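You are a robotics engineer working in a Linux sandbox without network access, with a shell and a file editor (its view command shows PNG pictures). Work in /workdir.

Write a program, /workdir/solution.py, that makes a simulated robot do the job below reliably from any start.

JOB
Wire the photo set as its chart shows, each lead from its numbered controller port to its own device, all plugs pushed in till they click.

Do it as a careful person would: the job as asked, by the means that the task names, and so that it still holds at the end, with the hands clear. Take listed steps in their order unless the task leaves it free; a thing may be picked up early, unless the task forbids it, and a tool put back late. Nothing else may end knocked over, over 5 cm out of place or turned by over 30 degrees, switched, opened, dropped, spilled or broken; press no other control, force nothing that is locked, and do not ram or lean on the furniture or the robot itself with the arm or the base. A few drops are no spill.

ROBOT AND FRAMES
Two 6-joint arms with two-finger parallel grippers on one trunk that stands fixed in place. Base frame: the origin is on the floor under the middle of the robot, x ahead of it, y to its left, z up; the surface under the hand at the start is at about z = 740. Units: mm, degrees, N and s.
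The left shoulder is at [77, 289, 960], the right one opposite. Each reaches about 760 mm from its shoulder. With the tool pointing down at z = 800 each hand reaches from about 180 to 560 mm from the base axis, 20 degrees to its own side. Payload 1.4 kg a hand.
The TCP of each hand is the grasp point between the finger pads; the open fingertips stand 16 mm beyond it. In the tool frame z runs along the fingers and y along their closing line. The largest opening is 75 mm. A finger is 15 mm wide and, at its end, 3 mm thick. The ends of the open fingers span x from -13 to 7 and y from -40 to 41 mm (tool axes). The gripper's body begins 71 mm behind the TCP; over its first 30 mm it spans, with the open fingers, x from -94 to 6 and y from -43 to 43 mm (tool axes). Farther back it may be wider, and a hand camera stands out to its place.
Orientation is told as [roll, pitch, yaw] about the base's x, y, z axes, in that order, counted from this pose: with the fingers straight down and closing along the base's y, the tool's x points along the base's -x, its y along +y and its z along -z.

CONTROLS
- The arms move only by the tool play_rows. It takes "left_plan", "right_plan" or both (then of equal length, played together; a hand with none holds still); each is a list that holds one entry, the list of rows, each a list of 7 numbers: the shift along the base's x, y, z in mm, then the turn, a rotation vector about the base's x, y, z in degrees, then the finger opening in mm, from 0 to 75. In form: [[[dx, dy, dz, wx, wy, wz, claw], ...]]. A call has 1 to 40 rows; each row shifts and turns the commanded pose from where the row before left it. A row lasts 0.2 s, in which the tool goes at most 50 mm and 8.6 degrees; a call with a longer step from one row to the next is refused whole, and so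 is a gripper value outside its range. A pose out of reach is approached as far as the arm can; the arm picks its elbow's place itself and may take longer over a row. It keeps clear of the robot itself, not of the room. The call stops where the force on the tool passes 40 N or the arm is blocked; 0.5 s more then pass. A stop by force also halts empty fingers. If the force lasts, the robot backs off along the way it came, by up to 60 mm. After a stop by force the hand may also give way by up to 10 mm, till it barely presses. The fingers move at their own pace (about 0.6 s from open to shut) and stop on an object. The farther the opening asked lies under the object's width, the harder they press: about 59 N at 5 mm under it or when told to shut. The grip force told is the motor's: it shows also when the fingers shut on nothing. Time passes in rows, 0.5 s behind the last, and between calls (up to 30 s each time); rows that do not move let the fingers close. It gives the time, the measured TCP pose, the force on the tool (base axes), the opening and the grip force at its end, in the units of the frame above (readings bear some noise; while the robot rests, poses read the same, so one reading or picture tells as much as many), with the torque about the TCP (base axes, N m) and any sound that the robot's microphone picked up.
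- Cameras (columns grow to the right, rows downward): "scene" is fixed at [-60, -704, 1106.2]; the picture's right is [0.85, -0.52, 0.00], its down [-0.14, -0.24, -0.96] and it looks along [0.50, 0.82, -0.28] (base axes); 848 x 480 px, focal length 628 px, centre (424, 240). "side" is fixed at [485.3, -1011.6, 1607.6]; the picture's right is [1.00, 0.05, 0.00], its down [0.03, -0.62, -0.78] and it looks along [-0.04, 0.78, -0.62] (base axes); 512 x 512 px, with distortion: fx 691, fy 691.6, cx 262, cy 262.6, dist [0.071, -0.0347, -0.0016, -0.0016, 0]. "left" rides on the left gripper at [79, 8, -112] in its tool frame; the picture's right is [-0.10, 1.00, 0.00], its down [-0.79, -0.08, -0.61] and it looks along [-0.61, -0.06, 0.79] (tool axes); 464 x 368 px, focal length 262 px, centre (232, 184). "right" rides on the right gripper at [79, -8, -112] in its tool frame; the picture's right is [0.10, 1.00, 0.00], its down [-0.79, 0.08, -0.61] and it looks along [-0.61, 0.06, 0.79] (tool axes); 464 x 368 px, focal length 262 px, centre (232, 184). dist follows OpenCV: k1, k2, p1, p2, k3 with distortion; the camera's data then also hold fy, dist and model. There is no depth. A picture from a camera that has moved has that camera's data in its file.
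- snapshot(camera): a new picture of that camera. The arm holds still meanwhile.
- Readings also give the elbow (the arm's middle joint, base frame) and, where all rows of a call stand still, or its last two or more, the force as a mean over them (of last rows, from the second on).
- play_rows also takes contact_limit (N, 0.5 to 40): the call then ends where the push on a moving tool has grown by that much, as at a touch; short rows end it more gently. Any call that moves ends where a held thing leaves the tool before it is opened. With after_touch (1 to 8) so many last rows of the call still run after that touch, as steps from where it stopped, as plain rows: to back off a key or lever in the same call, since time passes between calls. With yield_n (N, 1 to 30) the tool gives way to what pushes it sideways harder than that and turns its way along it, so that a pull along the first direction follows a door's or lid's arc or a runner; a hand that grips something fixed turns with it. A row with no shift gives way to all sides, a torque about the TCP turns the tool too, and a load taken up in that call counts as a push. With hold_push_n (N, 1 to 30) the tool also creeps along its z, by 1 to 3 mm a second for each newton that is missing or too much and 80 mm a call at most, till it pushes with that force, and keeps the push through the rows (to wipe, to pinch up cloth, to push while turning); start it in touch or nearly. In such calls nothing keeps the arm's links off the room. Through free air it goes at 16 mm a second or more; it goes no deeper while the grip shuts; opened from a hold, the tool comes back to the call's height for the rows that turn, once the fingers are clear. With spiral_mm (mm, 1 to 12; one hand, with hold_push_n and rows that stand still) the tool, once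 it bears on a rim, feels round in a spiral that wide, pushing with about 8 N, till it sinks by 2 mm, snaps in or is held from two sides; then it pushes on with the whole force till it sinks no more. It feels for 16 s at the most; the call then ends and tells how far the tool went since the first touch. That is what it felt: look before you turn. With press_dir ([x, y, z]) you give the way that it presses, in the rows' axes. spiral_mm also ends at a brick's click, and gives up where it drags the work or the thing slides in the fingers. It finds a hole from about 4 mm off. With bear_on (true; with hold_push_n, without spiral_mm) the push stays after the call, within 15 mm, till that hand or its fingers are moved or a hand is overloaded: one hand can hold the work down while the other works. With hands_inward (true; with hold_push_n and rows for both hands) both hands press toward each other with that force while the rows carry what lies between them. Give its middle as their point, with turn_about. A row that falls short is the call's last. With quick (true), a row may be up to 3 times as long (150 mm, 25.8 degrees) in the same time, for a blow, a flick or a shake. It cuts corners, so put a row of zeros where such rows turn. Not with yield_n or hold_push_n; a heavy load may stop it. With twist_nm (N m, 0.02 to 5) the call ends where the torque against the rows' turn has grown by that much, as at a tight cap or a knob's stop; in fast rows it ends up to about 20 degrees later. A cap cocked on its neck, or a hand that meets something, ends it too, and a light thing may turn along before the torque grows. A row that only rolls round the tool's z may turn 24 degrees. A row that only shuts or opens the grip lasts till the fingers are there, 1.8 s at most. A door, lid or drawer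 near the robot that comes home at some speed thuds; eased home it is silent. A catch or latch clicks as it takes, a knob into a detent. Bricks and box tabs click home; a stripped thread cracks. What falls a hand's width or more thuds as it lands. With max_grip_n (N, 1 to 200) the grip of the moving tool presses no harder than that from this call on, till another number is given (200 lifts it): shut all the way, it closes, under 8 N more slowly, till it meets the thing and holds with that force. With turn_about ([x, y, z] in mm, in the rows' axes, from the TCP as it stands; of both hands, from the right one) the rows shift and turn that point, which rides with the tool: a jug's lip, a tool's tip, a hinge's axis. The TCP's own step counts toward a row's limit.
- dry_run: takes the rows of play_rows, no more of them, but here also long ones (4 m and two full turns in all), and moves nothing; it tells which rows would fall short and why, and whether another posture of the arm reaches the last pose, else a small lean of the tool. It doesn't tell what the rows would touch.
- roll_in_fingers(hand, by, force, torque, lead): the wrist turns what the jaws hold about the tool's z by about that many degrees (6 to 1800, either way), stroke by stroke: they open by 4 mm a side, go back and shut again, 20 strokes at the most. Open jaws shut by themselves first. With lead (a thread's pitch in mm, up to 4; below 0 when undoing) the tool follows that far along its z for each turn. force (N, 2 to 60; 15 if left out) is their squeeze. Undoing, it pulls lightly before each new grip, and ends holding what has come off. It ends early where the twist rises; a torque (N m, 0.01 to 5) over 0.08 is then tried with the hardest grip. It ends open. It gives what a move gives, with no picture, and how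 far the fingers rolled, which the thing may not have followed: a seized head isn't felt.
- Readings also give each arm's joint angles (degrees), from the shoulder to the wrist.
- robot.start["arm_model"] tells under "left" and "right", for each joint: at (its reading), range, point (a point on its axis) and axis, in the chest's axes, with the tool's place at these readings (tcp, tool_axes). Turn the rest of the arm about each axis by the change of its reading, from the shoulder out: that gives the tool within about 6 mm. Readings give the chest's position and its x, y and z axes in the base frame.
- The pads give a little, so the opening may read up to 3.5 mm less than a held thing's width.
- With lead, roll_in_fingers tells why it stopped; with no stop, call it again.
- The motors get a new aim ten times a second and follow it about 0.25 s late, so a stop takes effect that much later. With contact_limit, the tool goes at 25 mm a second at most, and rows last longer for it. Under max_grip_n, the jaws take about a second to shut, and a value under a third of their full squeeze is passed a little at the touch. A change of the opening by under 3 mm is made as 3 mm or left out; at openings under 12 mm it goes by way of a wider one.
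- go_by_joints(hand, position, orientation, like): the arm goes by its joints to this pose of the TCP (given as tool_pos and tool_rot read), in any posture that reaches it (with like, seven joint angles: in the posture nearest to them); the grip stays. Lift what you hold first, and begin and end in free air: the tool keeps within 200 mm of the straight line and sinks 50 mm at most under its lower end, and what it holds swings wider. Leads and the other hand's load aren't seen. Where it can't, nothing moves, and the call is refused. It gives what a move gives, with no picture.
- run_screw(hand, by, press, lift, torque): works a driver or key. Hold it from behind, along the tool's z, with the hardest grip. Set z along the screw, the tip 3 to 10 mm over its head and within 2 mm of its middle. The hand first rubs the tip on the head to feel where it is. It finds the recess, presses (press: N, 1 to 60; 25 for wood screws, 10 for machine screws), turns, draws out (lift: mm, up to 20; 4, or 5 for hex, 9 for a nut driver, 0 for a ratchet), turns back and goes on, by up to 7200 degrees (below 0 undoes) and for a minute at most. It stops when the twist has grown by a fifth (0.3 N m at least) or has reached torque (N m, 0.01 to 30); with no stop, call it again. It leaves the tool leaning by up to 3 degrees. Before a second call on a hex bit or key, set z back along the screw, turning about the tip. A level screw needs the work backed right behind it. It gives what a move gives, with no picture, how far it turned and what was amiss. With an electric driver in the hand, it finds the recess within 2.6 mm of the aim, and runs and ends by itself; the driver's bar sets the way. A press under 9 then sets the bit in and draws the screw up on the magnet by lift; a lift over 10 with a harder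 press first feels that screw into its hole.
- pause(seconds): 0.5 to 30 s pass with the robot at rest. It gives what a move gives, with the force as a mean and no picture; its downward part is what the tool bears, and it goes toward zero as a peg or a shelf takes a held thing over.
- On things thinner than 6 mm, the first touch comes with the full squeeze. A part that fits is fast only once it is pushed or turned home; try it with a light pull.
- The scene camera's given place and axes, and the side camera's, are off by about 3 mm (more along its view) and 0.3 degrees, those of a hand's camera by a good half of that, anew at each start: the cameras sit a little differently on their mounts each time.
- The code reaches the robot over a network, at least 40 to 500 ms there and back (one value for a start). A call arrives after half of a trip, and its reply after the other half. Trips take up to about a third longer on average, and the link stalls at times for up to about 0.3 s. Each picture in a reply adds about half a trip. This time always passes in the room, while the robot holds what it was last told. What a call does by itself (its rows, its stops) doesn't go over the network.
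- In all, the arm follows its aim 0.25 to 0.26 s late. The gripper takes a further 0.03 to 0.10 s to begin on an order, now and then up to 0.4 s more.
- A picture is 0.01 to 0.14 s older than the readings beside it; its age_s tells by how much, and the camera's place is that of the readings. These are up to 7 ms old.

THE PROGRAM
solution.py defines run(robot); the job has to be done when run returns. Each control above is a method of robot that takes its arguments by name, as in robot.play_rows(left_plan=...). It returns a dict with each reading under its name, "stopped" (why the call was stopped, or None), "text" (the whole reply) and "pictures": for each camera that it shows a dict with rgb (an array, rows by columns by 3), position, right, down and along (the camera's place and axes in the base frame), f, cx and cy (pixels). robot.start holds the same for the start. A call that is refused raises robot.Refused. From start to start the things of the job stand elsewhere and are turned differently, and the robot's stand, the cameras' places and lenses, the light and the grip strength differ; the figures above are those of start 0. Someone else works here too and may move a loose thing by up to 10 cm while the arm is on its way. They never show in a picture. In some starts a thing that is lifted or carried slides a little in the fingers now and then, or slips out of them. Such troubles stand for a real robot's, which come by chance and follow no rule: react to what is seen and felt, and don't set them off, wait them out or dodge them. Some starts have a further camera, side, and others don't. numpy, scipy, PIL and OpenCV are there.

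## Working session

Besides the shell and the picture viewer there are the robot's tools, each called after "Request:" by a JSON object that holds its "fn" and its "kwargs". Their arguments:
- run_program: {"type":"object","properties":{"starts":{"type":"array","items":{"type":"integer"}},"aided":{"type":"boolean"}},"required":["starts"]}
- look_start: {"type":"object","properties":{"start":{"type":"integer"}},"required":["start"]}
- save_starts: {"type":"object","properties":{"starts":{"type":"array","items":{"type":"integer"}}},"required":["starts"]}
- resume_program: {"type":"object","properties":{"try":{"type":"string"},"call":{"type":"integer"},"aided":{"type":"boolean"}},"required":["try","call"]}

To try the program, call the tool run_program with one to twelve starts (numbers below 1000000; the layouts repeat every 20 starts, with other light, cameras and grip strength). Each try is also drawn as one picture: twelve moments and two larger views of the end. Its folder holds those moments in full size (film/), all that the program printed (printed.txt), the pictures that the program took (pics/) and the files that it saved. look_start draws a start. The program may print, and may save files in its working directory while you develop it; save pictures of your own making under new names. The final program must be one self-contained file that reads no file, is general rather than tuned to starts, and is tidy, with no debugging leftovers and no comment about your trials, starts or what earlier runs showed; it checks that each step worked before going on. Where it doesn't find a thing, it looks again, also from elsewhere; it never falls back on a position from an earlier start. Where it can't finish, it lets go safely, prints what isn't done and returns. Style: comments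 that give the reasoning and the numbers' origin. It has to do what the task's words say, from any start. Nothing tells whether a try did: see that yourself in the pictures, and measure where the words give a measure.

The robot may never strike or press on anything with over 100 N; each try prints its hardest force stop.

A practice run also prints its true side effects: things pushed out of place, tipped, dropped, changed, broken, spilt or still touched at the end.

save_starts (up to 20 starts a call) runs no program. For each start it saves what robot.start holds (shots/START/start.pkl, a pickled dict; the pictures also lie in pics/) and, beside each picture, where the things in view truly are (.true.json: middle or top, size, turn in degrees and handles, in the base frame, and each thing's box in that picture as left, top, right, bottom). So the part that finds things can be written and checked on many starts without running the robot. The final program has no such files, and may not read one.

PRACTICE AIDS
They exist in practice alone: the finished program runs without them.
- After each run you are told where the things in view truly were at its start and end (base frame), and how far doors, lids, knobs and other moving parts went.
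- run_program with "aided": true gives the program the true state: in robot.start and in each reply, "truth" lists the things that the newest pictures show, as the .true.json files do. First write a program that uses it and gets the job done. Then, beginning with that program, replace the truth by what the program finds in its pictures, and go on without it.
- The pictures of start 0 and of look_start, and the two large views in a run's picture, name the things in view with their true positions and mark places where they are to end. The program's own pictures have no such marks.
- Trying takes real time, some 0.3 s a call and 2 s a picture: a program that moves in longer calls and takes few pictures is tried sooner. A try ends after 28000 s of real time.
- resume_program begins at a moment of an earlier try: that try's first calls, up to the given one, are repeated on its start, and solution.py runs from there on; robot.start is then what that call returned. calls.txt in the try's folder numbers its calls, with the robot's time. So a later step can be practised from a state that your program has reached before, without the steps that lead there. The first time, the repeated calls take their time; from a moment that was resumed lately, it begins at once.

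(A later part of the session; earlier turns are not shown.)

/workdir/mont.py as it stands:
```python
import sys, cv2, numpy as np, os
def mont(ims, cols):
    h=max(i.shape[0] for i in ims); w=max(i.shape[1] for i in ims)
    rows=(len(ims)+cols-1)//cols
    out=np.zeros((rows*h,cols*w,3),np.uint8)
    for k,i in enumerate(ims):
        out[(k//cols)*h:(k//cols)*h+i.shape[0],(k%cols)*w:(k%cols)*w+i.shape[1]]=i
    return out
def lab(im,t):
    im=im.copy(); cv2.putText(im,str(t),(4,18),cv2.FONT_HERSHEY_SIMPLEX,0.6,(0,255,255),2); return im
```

View /workdir/view/sc0.png

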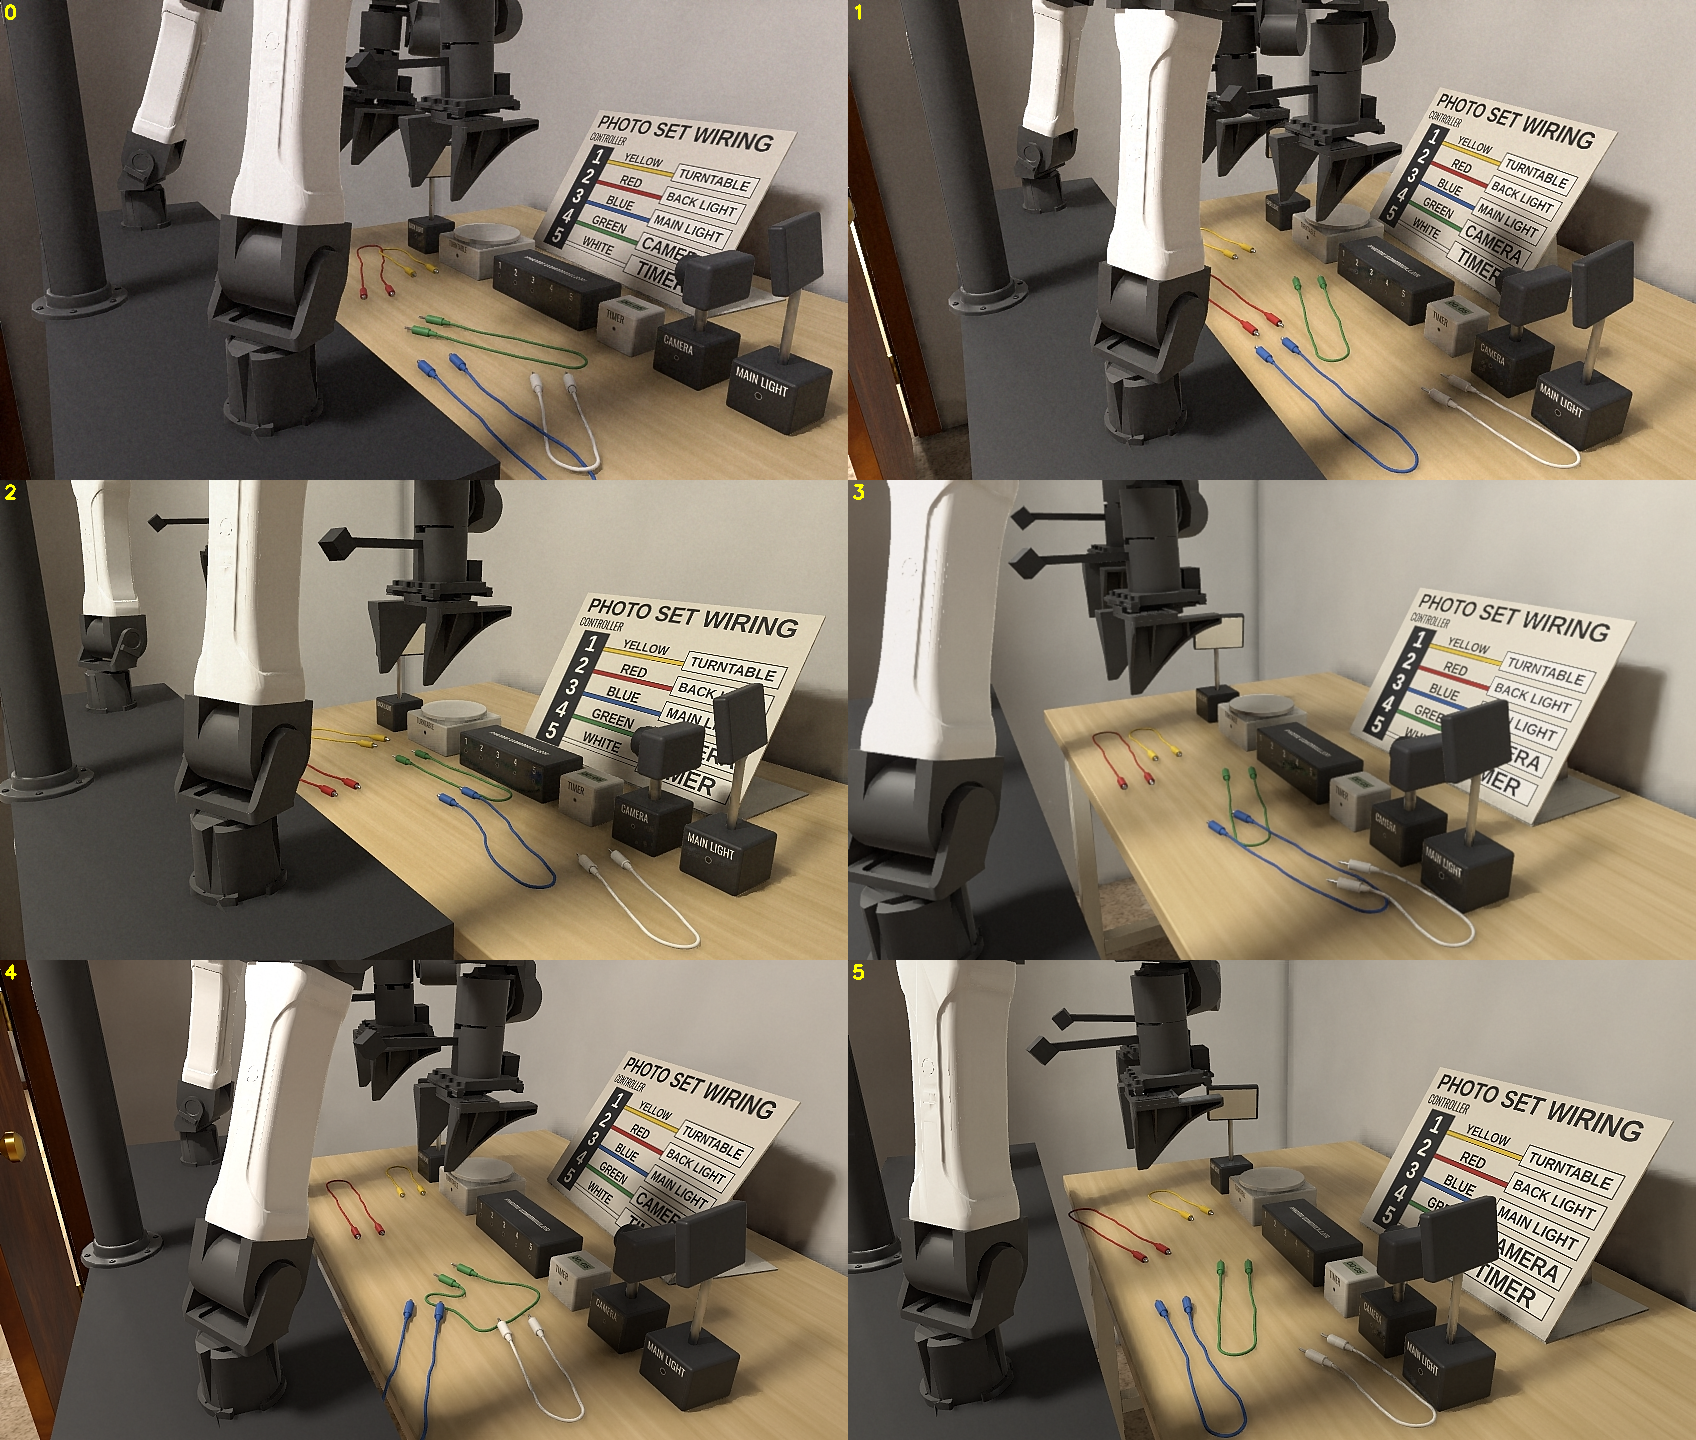

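View /workdir/view/sc6.png

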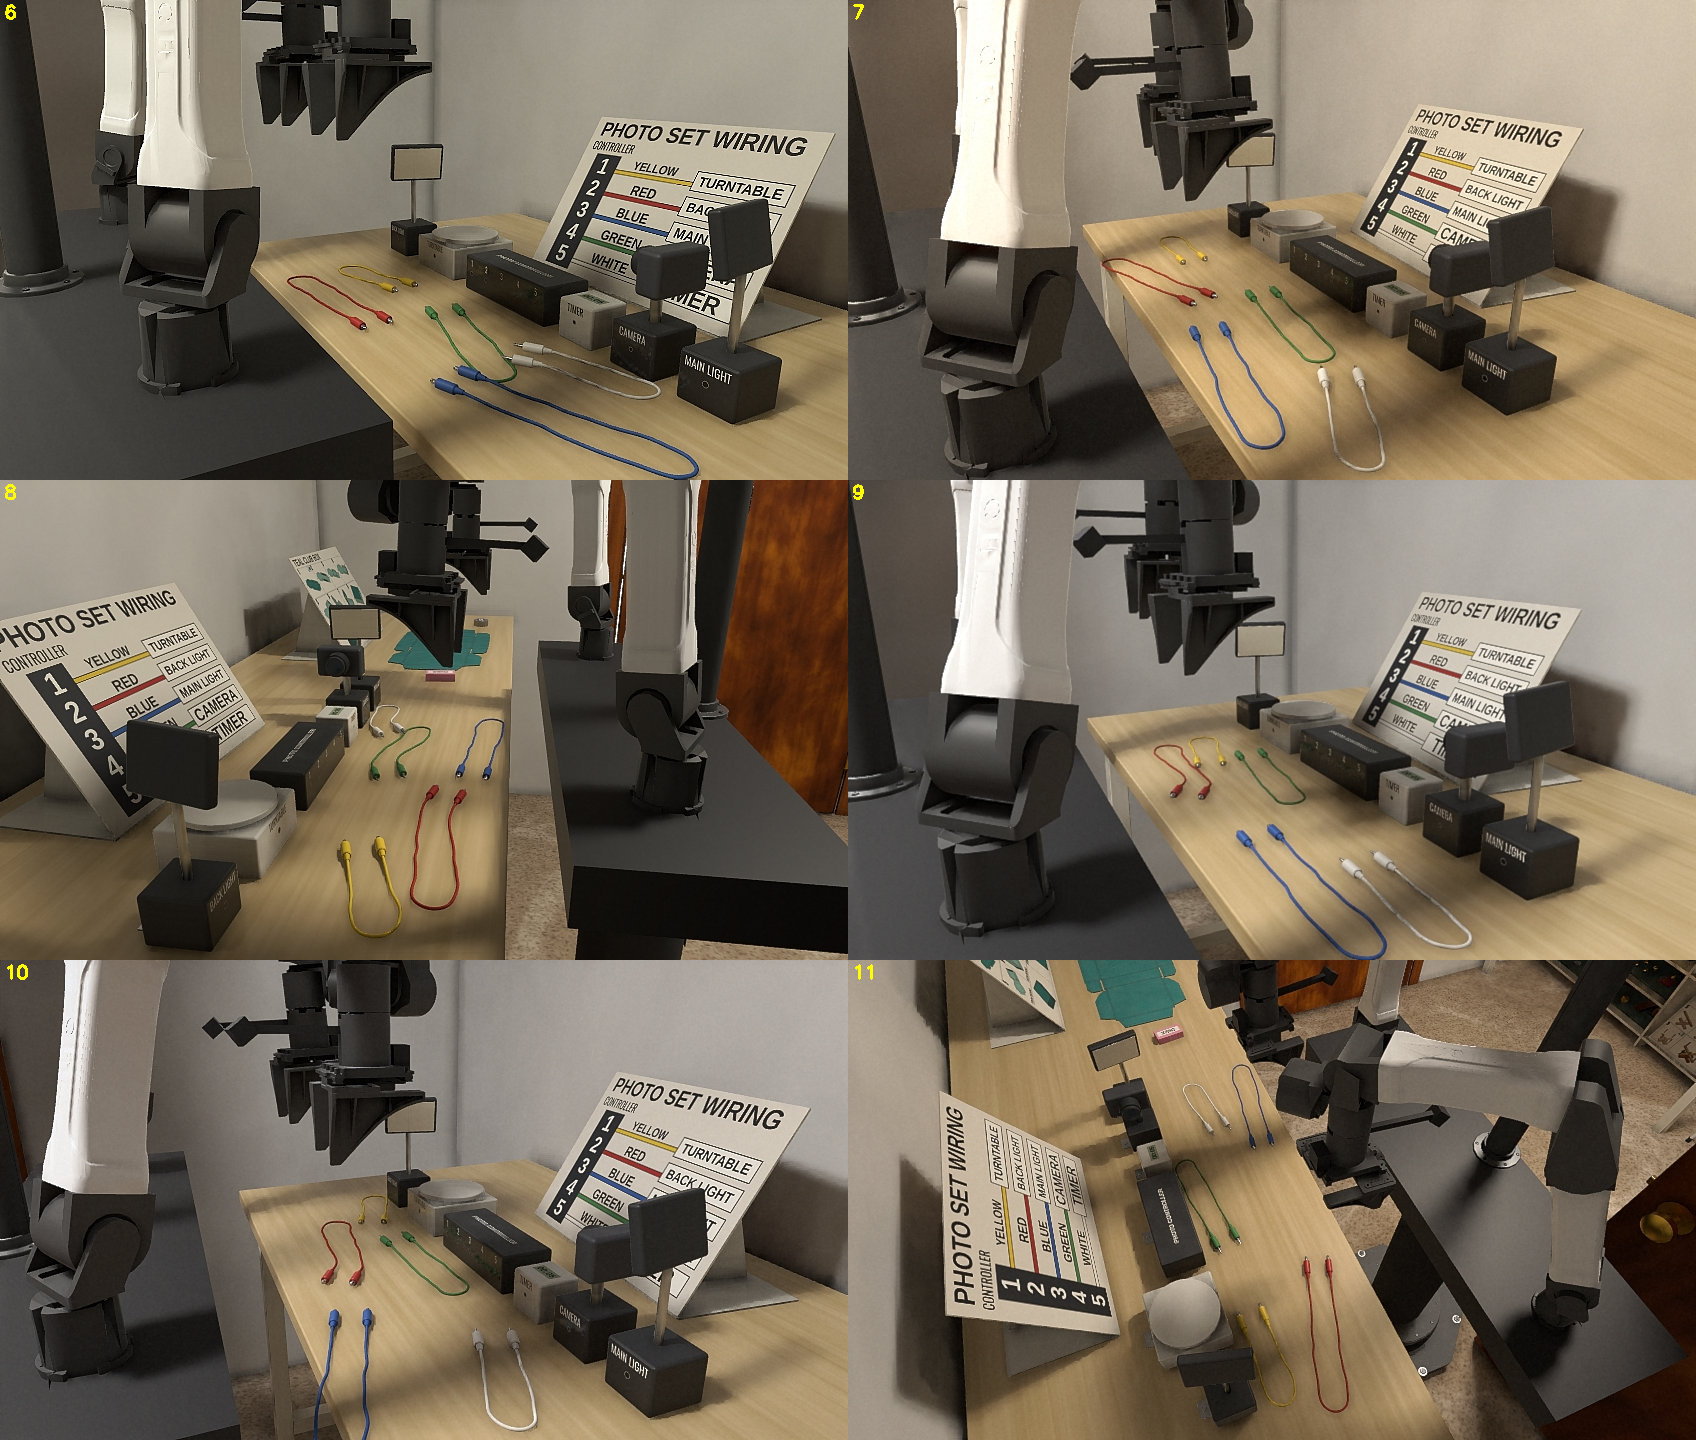

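View /workdir/view/sc12.png

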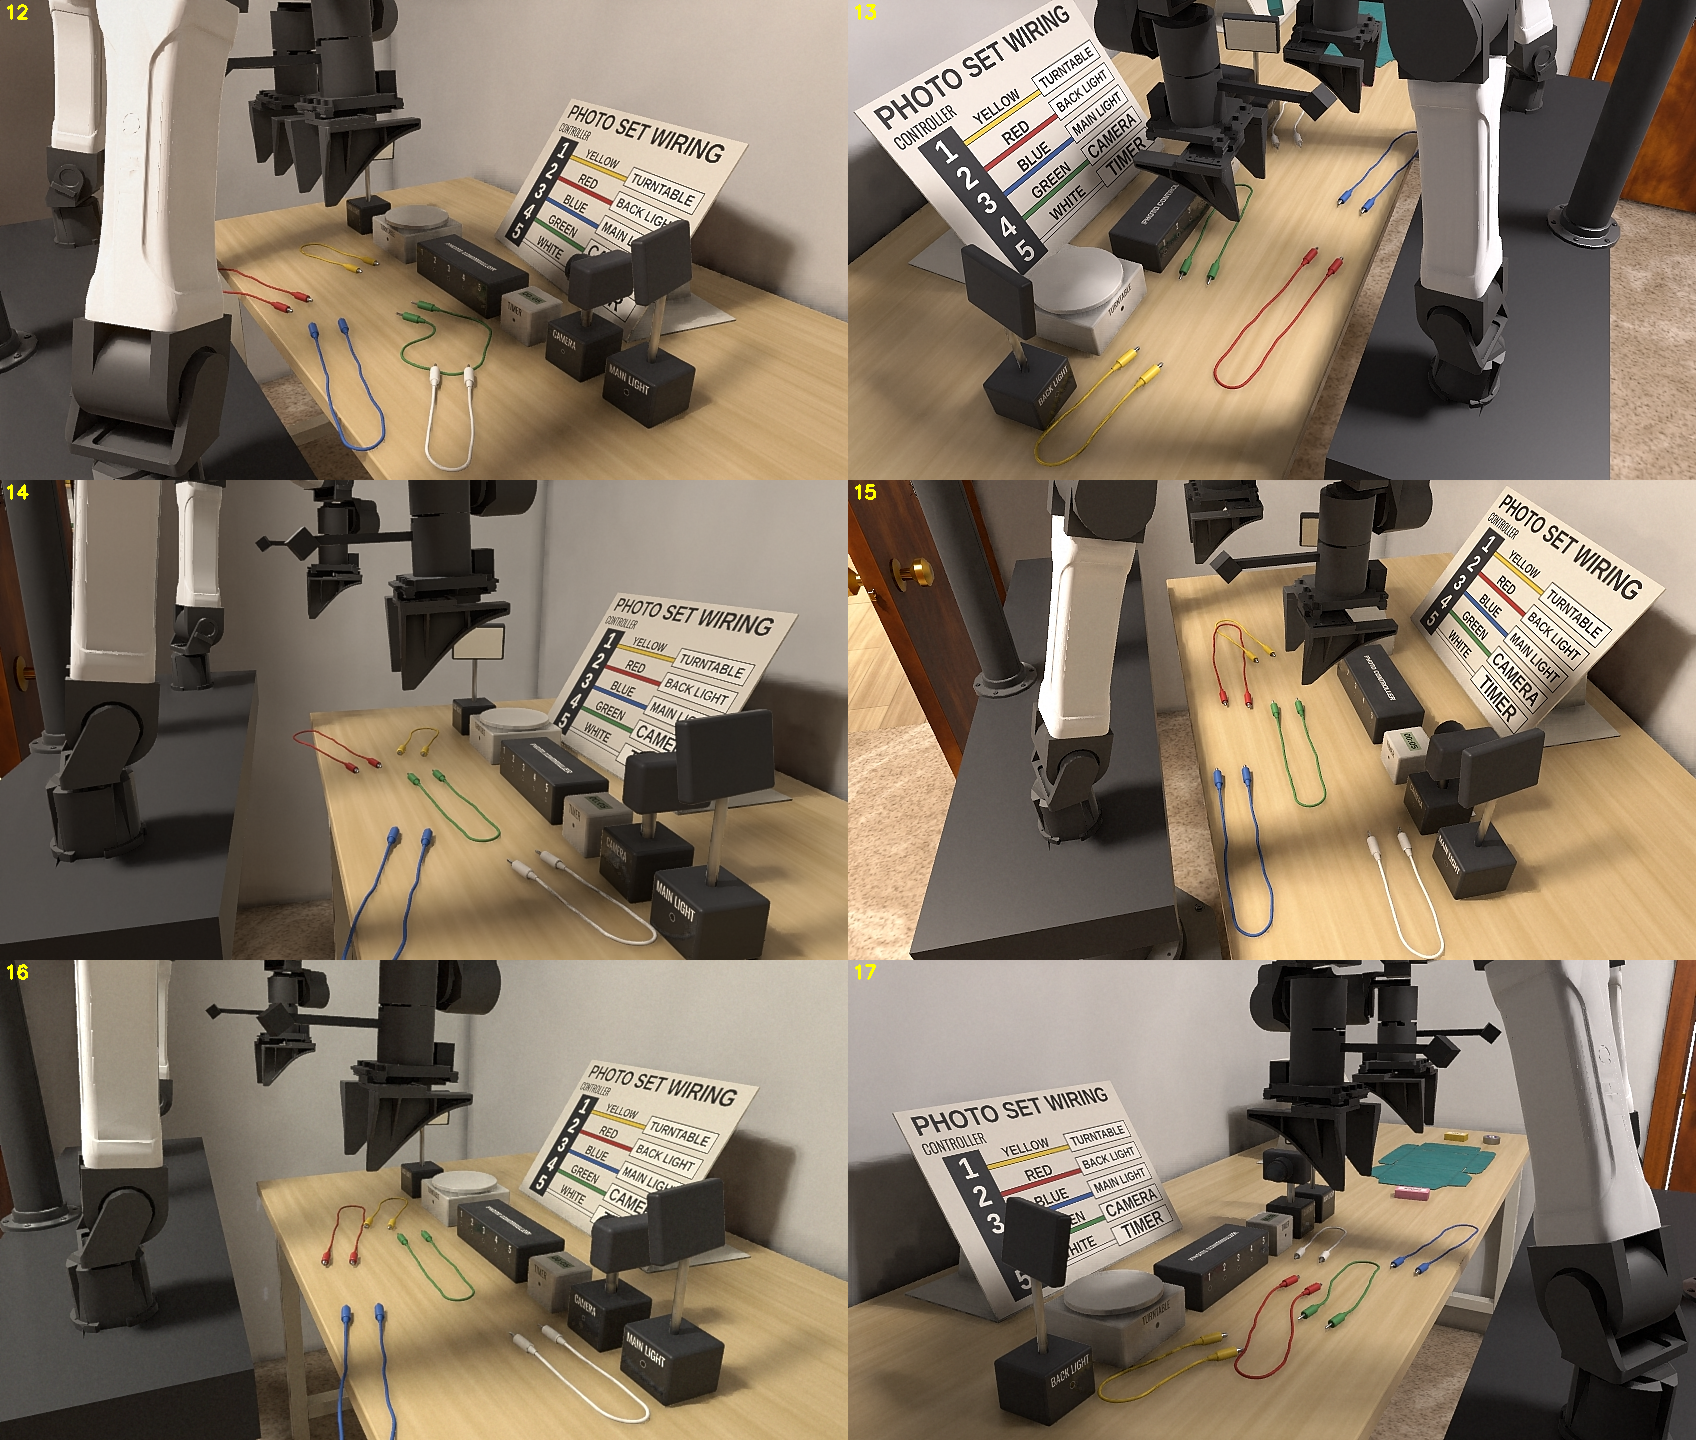

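```bash
cd /workdir; python3 -c "
import json,pickle,glob
import numpy as np
for s in range(20):
    st=pickle.load(open(f'shots/{s}/start.pkl','rb'))
    th={}
    for f in glob.glob(f'shots/{s}/pics/*.true.json'):
        for t in json.load(open(f))['things']:
            th[(t['name'],tuple(t['centre']))]=t
    print('==',s,st['left_tool_pos'],st['right_tool_pos'],st['chest position'],st['pictures']['scene']['position'],st['pictures']['scene']['f'],st['pictures']['scene']['rgb'].shape,st['pictures']['left']['f'],st['pictures']['left']['rgb'].shape, list(st['pictures']), 'dist' in st['pictures']['scene'],'dist' in st['pictures']['left'])
    print('  ',' | '.join(f\"{k[0].replace(' plug','')} {[int(x) for x in k[1]]} {t.get('yaw'):.0f}\" for k,t in sorted(th.items()) if 'lead' not in k[0] and 'yaw' in t))
"
python3 -c "
from mont import *
ims=[lab(cv2.imread(f'shots/{s}/pics/000_{c}.png'),s) for s in range(8) for c in ['right','left']]
cv2.imwrite(f'view/h0.png',mont(ims,4))
"
```

```text
== 0 [309.5, 117.4, 978.0] [303.9, -134.0, 976.9] [0.1, 0.0, 960.1] [ -60.  -704.  1106.2] 628.2 (480, 848, 3) 261.6 (368, 464, 3) ['scene', 'right', 'left', 'side'] False False
   blue [299, -121, 746] -3 | blue [341, -126, 746] -9 | green [348, -24, 746] 32 | green [384, -2, 746] 32 | red [344, 143, 746] 156 | red [386, 133, 746] 164 | white [390, -214, 746] -32 | white [424, -233, 746] -33 | yellow [459, 195, 746] 174 | yellow [501, 191, 746] 176
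== 1 [264.9, 56.5, 977.3] [296.4, -147.4, 976.7] [-0.0, -0.1, 960.0] [ -37.8 -740.7 1212. ] 620.3 (480, 848, 3) 261.6 (368, 464, 3) ['scene', 'right', 'left', 'side'] False False
   blue [268, -105, 746] 6 | blue [309, -101, 746] 6 | green [407, 60, 746] -20 | green [446, 45, 746] -20 | red [279, -36, 746] -171 | red [320, -30, 746] -171 | white [415, -281, 746] 16 | white [456, -269, 746] 16 | yellow [353, 214, 746] -164 | yellow [394, 226, 746] -164
== 2 [277.1, 442.9, 1008.9] [289.8, -163.1, 976.3] [-0.0, 0.0, 960.0] [ -62.  -736.4 1111.2] 638.1 (480, 848, 3) 261.6 (368, 464, 3) ['scene', 'right', 'left', 'side'] False False
   blue [431, -51, 746] 3 | blue [473, -48, 746] 3 | green [466, 129, 746] 7 | green [508, 134, 746] 7 | red [304, 72, 746] -171 | red [345, 79, 746] -171 | white [459, -288, 746] -20 | white [498, -302, 746] -20 | yellow [456, 233, 746] -153 | yellow [494, 253, 746] -153
== 3 [295.9, 154.4, 1012.9] [267.9, -54.1, 976.8] [0.1, 0.1, 959.9] [ 100.3 -723.8 1149.4] 632.0 (480, 848, 3) 261.6 (368, 464, 3) ['scene', 'right', 'left', 'side'] False False
   blue [383, -32, 746] 12 | blue [427, -19, 746] 15 | green [466, 127, 746] -19 | green [506, 113, 746] -19 | red [311, 167, 746] 177 | red [353, 165, 746] 177 | white [462, -222, 746] 39 | white [495, -196, 746] 39 | yellow [387, 256, 746] -180 | yellow [429, 256, 746] -180
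== 4 [306.3, 134.4, 1004.7] [315.5, -101.1, 977.1] [0.1, 0.0, 960.0] [  53.  -708.8 1200.4] 585.8 (480, 848, 3) 261.6 (368, 464, 3) ['scene', 'right', 'left', 'side'] False False
   blue [286, -88, 746] -29 | blue [322, -108, 746] -29 | green [363, -39, 746] 25 | green [401, -21, 746] 25 | red [283, 157, 746] 178 | red [325, 156, 746] 178 | white [384, -175, 746] -11 | white [425, -183, 746] -11 | yellow [415, 296, 746] 172 | yellow [456, 290, 746] 172
== 5 [293.5, 160.3, 976.7] [260.1, -78.5, 976.2] [-0.2, 0.1, 960.2] [ 118.9 -805.3 1190.3] 641.0 (480, 848, 3) 261.6 (368, 464, 3) ['scene', 'right', 'left', 'side'] False False
   blue [274, -58, 746] 2 | blue [309, -63, 746] -10 | green [386, 25, 746] -19 | green [426, 12, 746] -19 | red [282, 108, 746] -161 | red [321, 122, 746] -161 | white [414, -236, 746] 25 | white [452, -218, 746] 25 | yellow [395, 241, 746] -164 | yellow [435, 253, 746] -164
== 6 [251.8, 100.6, 1026.2] [247.0, -109.8, 1027.0] [-0.1, -0.1, 960.1] [   4.7 -764.4 1073.1] 632.8 (480, 848, 3) 261.6 (368, 464, 3) ['scene', 'right', 'left', 'side'] False False
   blue [331, -222, 746] 21 | blue [370, -207, 746] 21 | green [428, -15, 746] -11 | green [469, -23, 746] -11 | red [318, -5, 746] -175 | red [360, -1, 746] -175 | white [442, -209, 746] 34 | white [477, -185, 746] 34 | yellow [423, 114, 746] -167 | yellow [464, 124, 746] -167
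== 7 [323.8, 227.6, 975.8] [267.6, -61.9, 976.9] [-0.1, -0.1, 959.8] [  69.5 -690.2 1118.9] 591.4 (480, 848, 3) 261.6 (368, 464, 3) ['scene', 'right', 'left', 'side'] False False
   blue [306, 7, 746] -8 | blue [347, 1, 746] -8 | green [429, 91, 746] -5 | green [470, 87, 746] -5 | red [332, 115, 746] -161 | red [372, 129, 746] -161 | white [403, -168, 746] -24 | white [442, -186, 746] -24 | yellow [383, 296, 746] 179 | yellow [425, 296, 746] 179
== 8 [293.1, 161.6, 977.0] [281.9, -425.9, 975.2] [0.1, -0.0, 960.0] [ 229.1  881.2 1151. ] 604.0 (480, 848, 3) 261.6 (368, 464, 3) ['scene', 'right', 'left', 'side'] False False
   blue [250, 20, 746] -5 | blue [292, 17, 746] -5 | chalk pack [385, -505, 749] 7 | green [382, 31, 746] 22 | green [421, 46, 746] 22 | red [284, 105, 746] 168 | red [325, 96, 746] 168 | white [419, -152, 746] 34 | white [454, -128, 746] 34 | yellow [370, 251, 746] -160 | yellow [410, 265, 746] -160
== 9 [282.7, 178.7, 1013.0] [266.1, -55.2, 976.7] [0.0, -0.0, 960.1] [  62.3 -710.  1088.5] 618.5 (480, 848, 3) 261.6 (368, 464, 3) ['scene', 'right', 'left', 'side'] False False
   blue [336, -69, 746] -1 | blue [378, -70, 746] -1 | green [456, 232, 746] -7 | green [497, 227, 746] -7 | red [308, 119, 746] 144 | red [342, 95, 746] 144 | white [413, -188, 746] -2 | white [455, -190, 746] -2 | yellow [378, 229, 746] 165 | yellow [419, 218, 746] 165
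== 10 [309.9, 120.0, 977.1] [304.2, -132.3, 977.0] [0.1, -0.0, 960.0] [ 144.8 -803.7 1131. ] 620.8 (480, 848, 3) 261.6 (368, 464, 3) ['scene', 'right', 'left', 'side'] False False
   blue [307, -113, 746] -19 | blue [347, -127, 746] -19 | green [456, 116, 746] 4 | green [497, 119, 746] 4 | red [331, 14, 746] 148 | red [367, -8, 746] 148 | white [452, -228, 746] -21 | white [492, -243, 746] -21 | yellow [451, 234, 746] 158 | yellow [489, 218, 746] 158
== 11 [271.7, 31.9, 978.1] [277.2, -281.4, 976.1] [0.1, 0.1, 960.0] [ 570.5  390.3 1596.5] 486.3 (480, 848, 3) 261.6 (368, 464, 3) ['scene', 'right', 'left', 'side'] False False
   blue [314, -275, 746] -8 | blue [355, -281, 746] -8 | green [468, -72, 746] 8 | green [510, -66, 746] 8 | red [325, 59, 746] 162 | red [364, 46, 746] 162 | white [392, -358, 746] 10 | white [434, -351, 746] 10 | yellow [474, 102, 746] -179 | yellow [516, 103, 746] -179
== 12 [299.0, 152.7, 976.6] [265.1, -70.8, 1002.5] [0.1, -0.2, 960.1] [  45.2 -651.3 1180.3] 609.0 (480, 848, 3) 261.6 (368, 464, 3) ['scene', 'right', 'left', 'side'] False False
   blue [311, 69, 746] -14 | blue [352, 58, 746] -14 | green [445, 29, 746] 27 | green [483, 49, 746] 27 | red [297, 159, 746] -157 | red [335, 176, 746] -157 | white [396, -114, 746] -35 | white [431, -138, 746] -35 | yellow [451, 233, 746] -162 | yellow [490, 246, 746] -162
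== 13 [326.6, 222.2, 977.1] [266.6, -41.7, 977.4] [-0.1, 0.1, 959.9] [  88.1  752.4 1405.1] 659.4 (480, 848, 3) 261.6 (368, 464, 3) ['scene', 'right', 'left', 'side'] False False
   blue [252, -89, 746] -11 | blue [293, -97, 746] -11 | green [420, 143, 746] 8 | green [461, 149, 746] 8 | red [259, 68, 746] 169 | red [300, 60, 746] 169 | white [423, -235, 746] 30 | white [459, -214, 746] 30 | yellow [415, 337, 746] 163 | yellow [456, 325, 746] 163
== 14 [276.1, 441.3, 973.3] [331.4, -211.7, 976.4] [0.1, -0.1, 960.1] [ 212.1 -809.1 1095.2] 616.3 (480, 848, 3) 261.6 (368, 464, 3) ['scene', 'right', 'left', 'side'] False False
   blue [334, -118, 746] -21 | blue [373, -133, 746] -21 | green [399, 66, 746] 8 | green [441, 72, 746] 8 | red [313, 137, 746] -159 | red [352, 152, 746] -159 | white [458, -233, 746] 18 | white [497, -220, 746] 18 | yellow [408, 208, 746] 157 | yellow [447, 191, 746] 157
== 15 [255.7, 89.9, 1005.9] [342.4, -200.4, 976.7] [-0.1, -0.1, 960.1] [ 184.5 -783.9 1369.1] 596.3 (480, 848, 3) 261.6 (368, 464, 3) ['scene', 'right', 'left', 'side'] False False
   blue [240, -156, 746] -3 | blue [282, -158, 746] -3 | green [357, -11, 746] -3 | green [399, -14, 746] -3 | red [277, 39, 746] -180 | red [318, 24, 746] 174 | white [421, -322, 746] -4 | white [463, -324, 746] -4 | yellow [350, 154, 746] -160 | yellow [385, 167, 746] -160
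== 16 [288.7, 415.5, 974.5] [300.5, -255.8, 976.3] [0.1, 0.1, 960.2] [ 135.8 -844.5 1123.3] 601.5 (480, 848, 3) 261.6 (368, 464, 3) ['scene', 'right', 'left', 'side'] False False
   blue [295, -182, 746] -15 | blue [336, -193, 746] -15 | green [446, 28, 746] -3 | green [488, 26, 746] -3 | red [311, -4, 746] 160 | red [350, -18, 746] 160 | white [467, -322, 746] 6 | white [509, -317, 746] 6 | yellow [416, 121, 746] 150 | yellow [452, 100, 746] 150
== 17 [318.3, 108.1, 977.1] [328.0, -219.1, 976.8] [0.2, 0.2, 960.2] [  95.   750.7 1144.9] 659.4 (480, 848, 3) 261.6 (368, 464, 3) ['scene', 'right', 'left', 'side'] False False
   blue [313, -208, 746] -10 | blue [354, -215, 746] -10 | green [369, 18, 746] -10 | green [410, 11, 746] -10 | red [435, -60, 746] 166 | red [476, -71, 746] 166 | white [468, -184, 746] 6 | white [510, -180, 746] 6 | yellow [454, 155, 746] 146 | yellow [489, 132, 746] 146
== 18 [302.4, 392.0, 974.6] [302.6, -252.4, 976.0] [0.2, 0.1, 959.9] [  24.8 -870.7 1154.5] 659.4 (480, 848, 3) 261.6 (368, 464, 3) ['scene', 'right', 'left', 'side'] False False
   blue [315, -198, 746] 2 | blue [357, -197, 746] 2 | green [424, -74, 746] -6 | green [466, -78, 746] -6 | red [345, 27, 746] 171 | red [387, 20, 746] 171 | white [429, -326, 746] 29 | white [466, -305, 746] 29 | yellow [431, 52, 746] 143 | yellow [465, 27, 746] 143
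== 19 [293.4, 408.4, 976.0] [275.6, -186.8, 1030.0] [-0.1, -0.1, 960.1] [ 228.1 -852.6 1211.9] 565.8 (480, 848, 3) 261.6 (368, 464, 3) ['scene', 'right', 'left', 'side'] False False
   blue [289, -153, 746] -30 | blue [326, -174, 746] -30 | green [418, 38, 746] 26 | green [456, 56, 746] 26 | red [279, 79, 746] 162 | red [319, 67, 746] 162 | white [361, -291, 746] 6 | white [403, -287, 746] 6 | yellow [359, 157, 746] 157 | yellow [397, 141, 746] 157
```

View /workdir/view/h0.png

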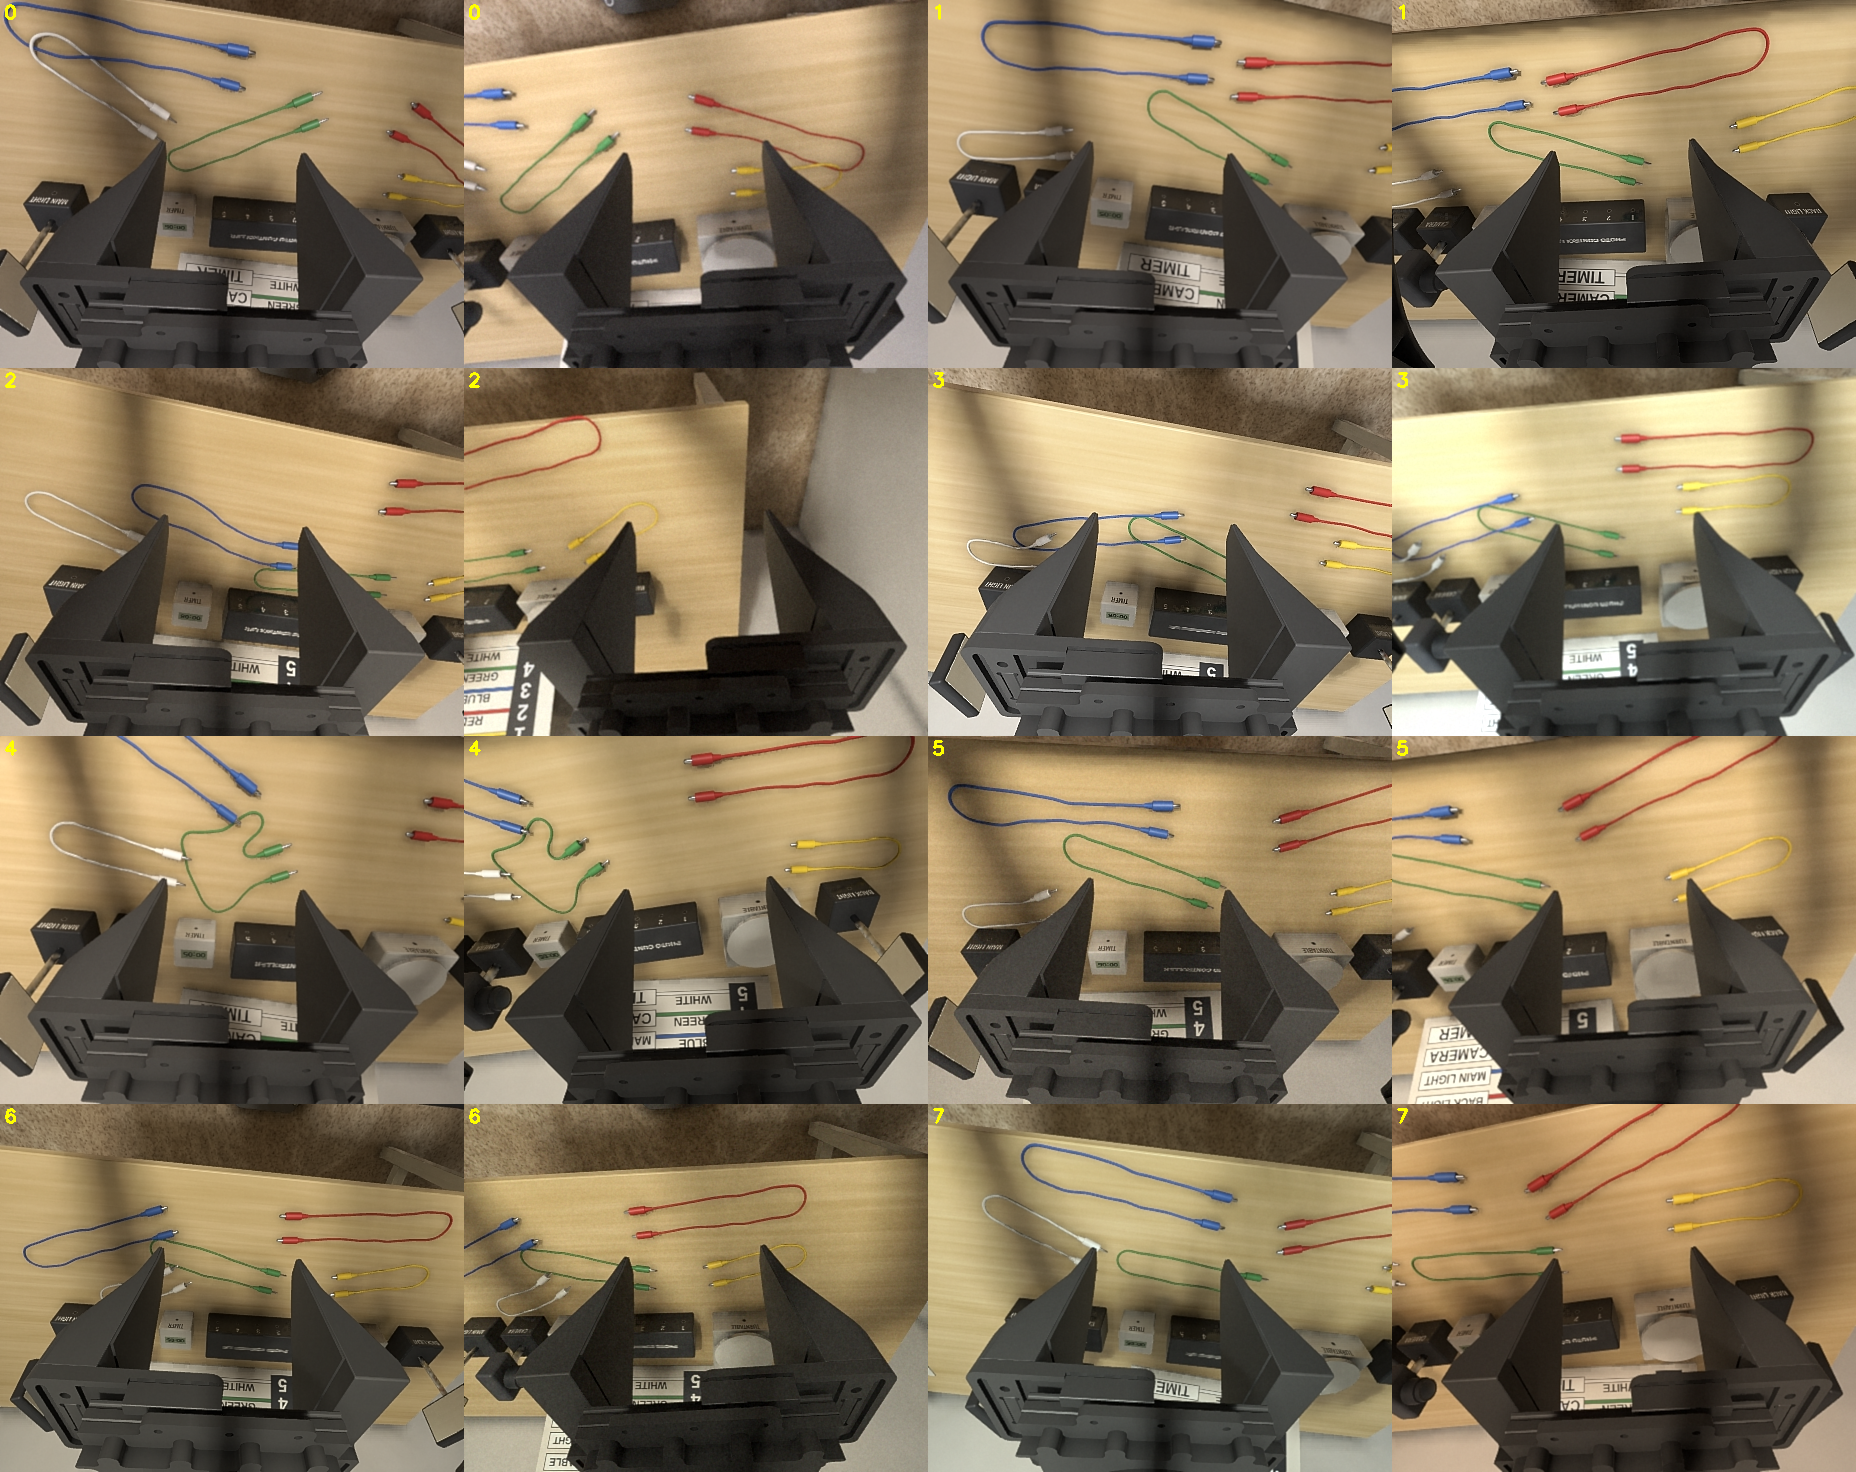

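View /workdir/view/side0.png

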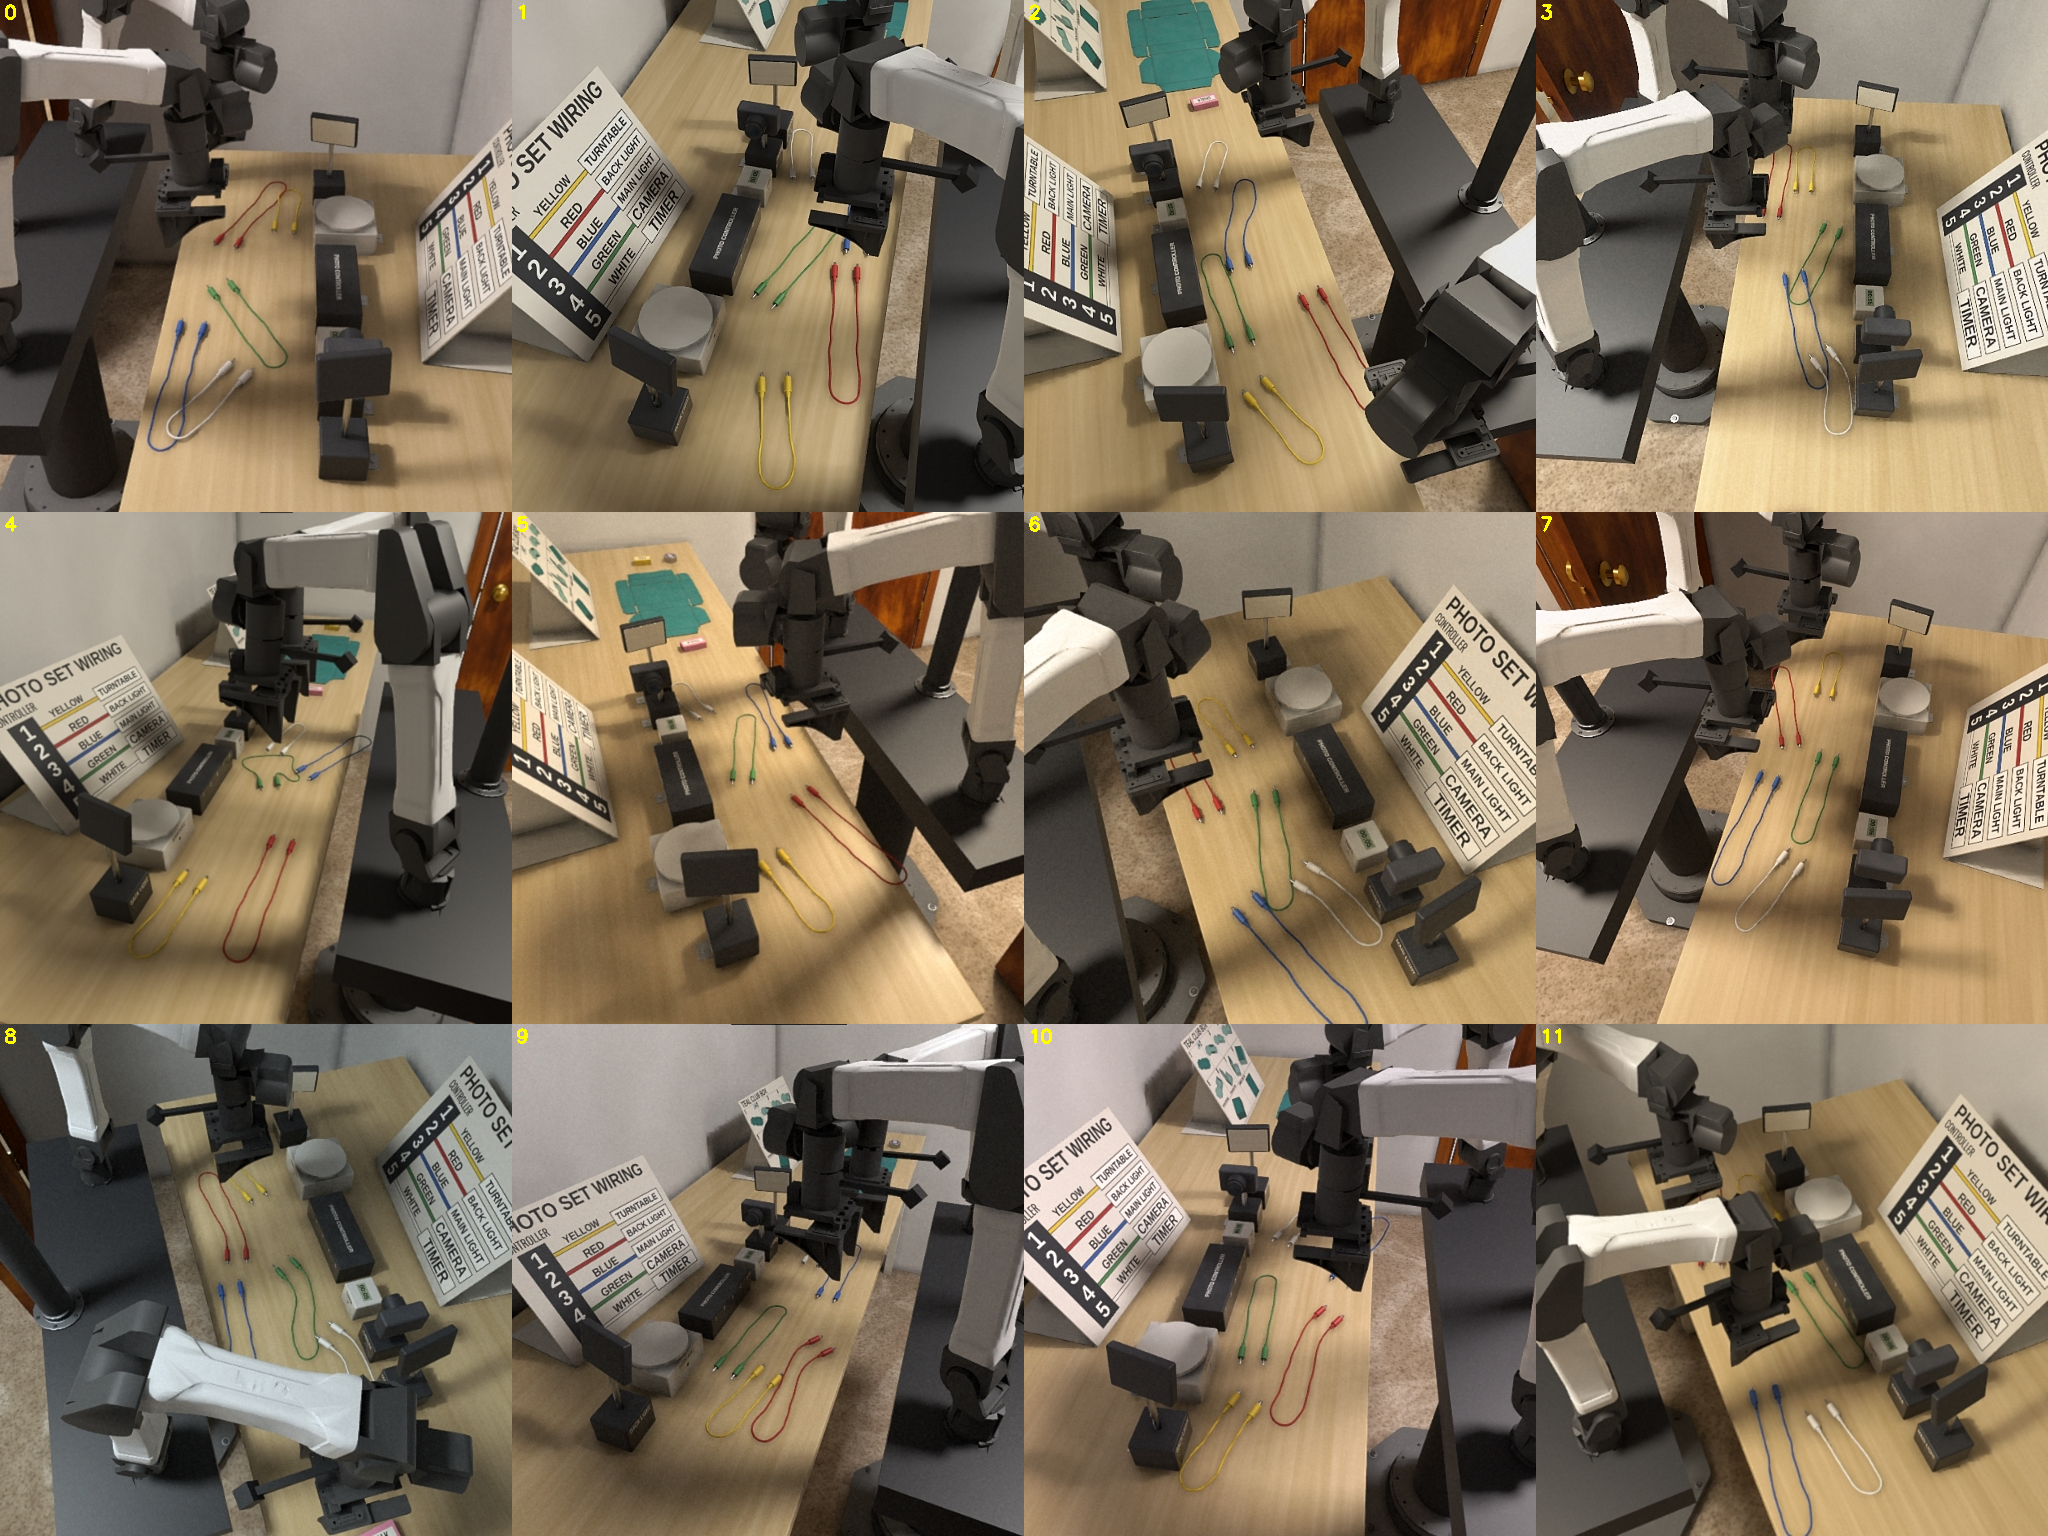

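```bash
cd /workdir; which gcc g++ cc clang; python3 --version; python3 -c "
import importlib
for m in ['torch','sklearn','numba','matplotlib','mujoco','skimage']:
    try: importlib.import_module(m); print(m,'yes')
    except Exception as e: print(m,'no')
"; fc-list | head -3
cat > solution.py <<'E'
import numpy as np, pickle, time
from scipy.spatial.transform import Rotation as Rot
R0=np.diag([-1.,1,-1])
def rmat(rpy): return Rot.from_euler('xyz',rpy,degrees=True).as_matrix()@R0
def run(robot):
    log=[]
    st=robot.start
    print([a for a in dir(robot) if not a.startswith('_')])
    cmd={h:[np.array(st[h+'_tool_pos']),rmat(st[h+'_tool_rot'])] for h in ('left','right')}
    def go(h,p,rpy,claw=75):
        p=np.array(p,float);R=rmat(rpy)
        d=p-cmd[h][0]; w=Rot.from_matrix(R@cmd[h][1].T).as_rotvec(degrees=True)
        n=int(max(np.linalg.norm(d)/25,np.linalg.norm(w)/6))+1
        rows=[list(d/n)+list(w/n)+[claw]]*n+[[0]*6+[claw]]*2
        t=time.time()
        r=robot.play_rows(**{h+'_plan':[rows]})
        cmd[h]=[p,R]
        print('GO',h,p,rpy,'real',time.time()-t,list(r['pictures']));print(r['text'])
        return r
    def snap(c):
        t=time.time()
        r=robot.snapshot(camera=c); log.append((c,r))
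        print('SNAP',c,time.time()-t,r.keys(), r['t'] if 't' in r else None)
        return r
    go('left',[300,300,950],[0,0,0]);
    go('right',[400,-100,900],[0,-30,0]);print(snap('right')['text']);snap('scene');snap('side')
    go('right',[430,-20,830],[0,-30,0]);snap('right')
    go('right',[470,-20,790],[0,-30,0]);snap('right');snap('scene');snap('side')
    go('right',[470,-130,790],[0,-30,0]);snap('right')
    go('right',[470,-220,790],[0,-30,0]);snap('right')
    go('right',[470,-320,790],[0,-30,0]);snap('right');snap('scene');snap('side')
    go('right',[341,-126,790],[0,-30,81]);snap('right');snap('scene');snap('side')
    go('right',[341,-126,790],[0,-30,81],20);snap('right')
    pickle.dump(log,open('log.pkl','wb'))
E
```

```text
Python 3.13.15
torch no
sklearn no
numba no
matplotlib no
mujoco yes
skimage nowhich: no gcc in (/usr/local/sbin:/usr/local/bin:/usr/sbin:/usr/bin:/sbin:/bin)
which: no g++ in (/usr/local/sbin:/usr/local/bin:/usr/sbin:/usr/bin:/sbin:/bin)
which: no cc in (/usr/local/sbin:/usr/local/bin:/usr/sbin:/usr/bin:/sbin:/bin)
which: no clang in (/usr/local/sbin:/usr/local/bin:/usr/sbin:/usr/bin:/sbin:/bin)
bash: fc-list: command not found
```

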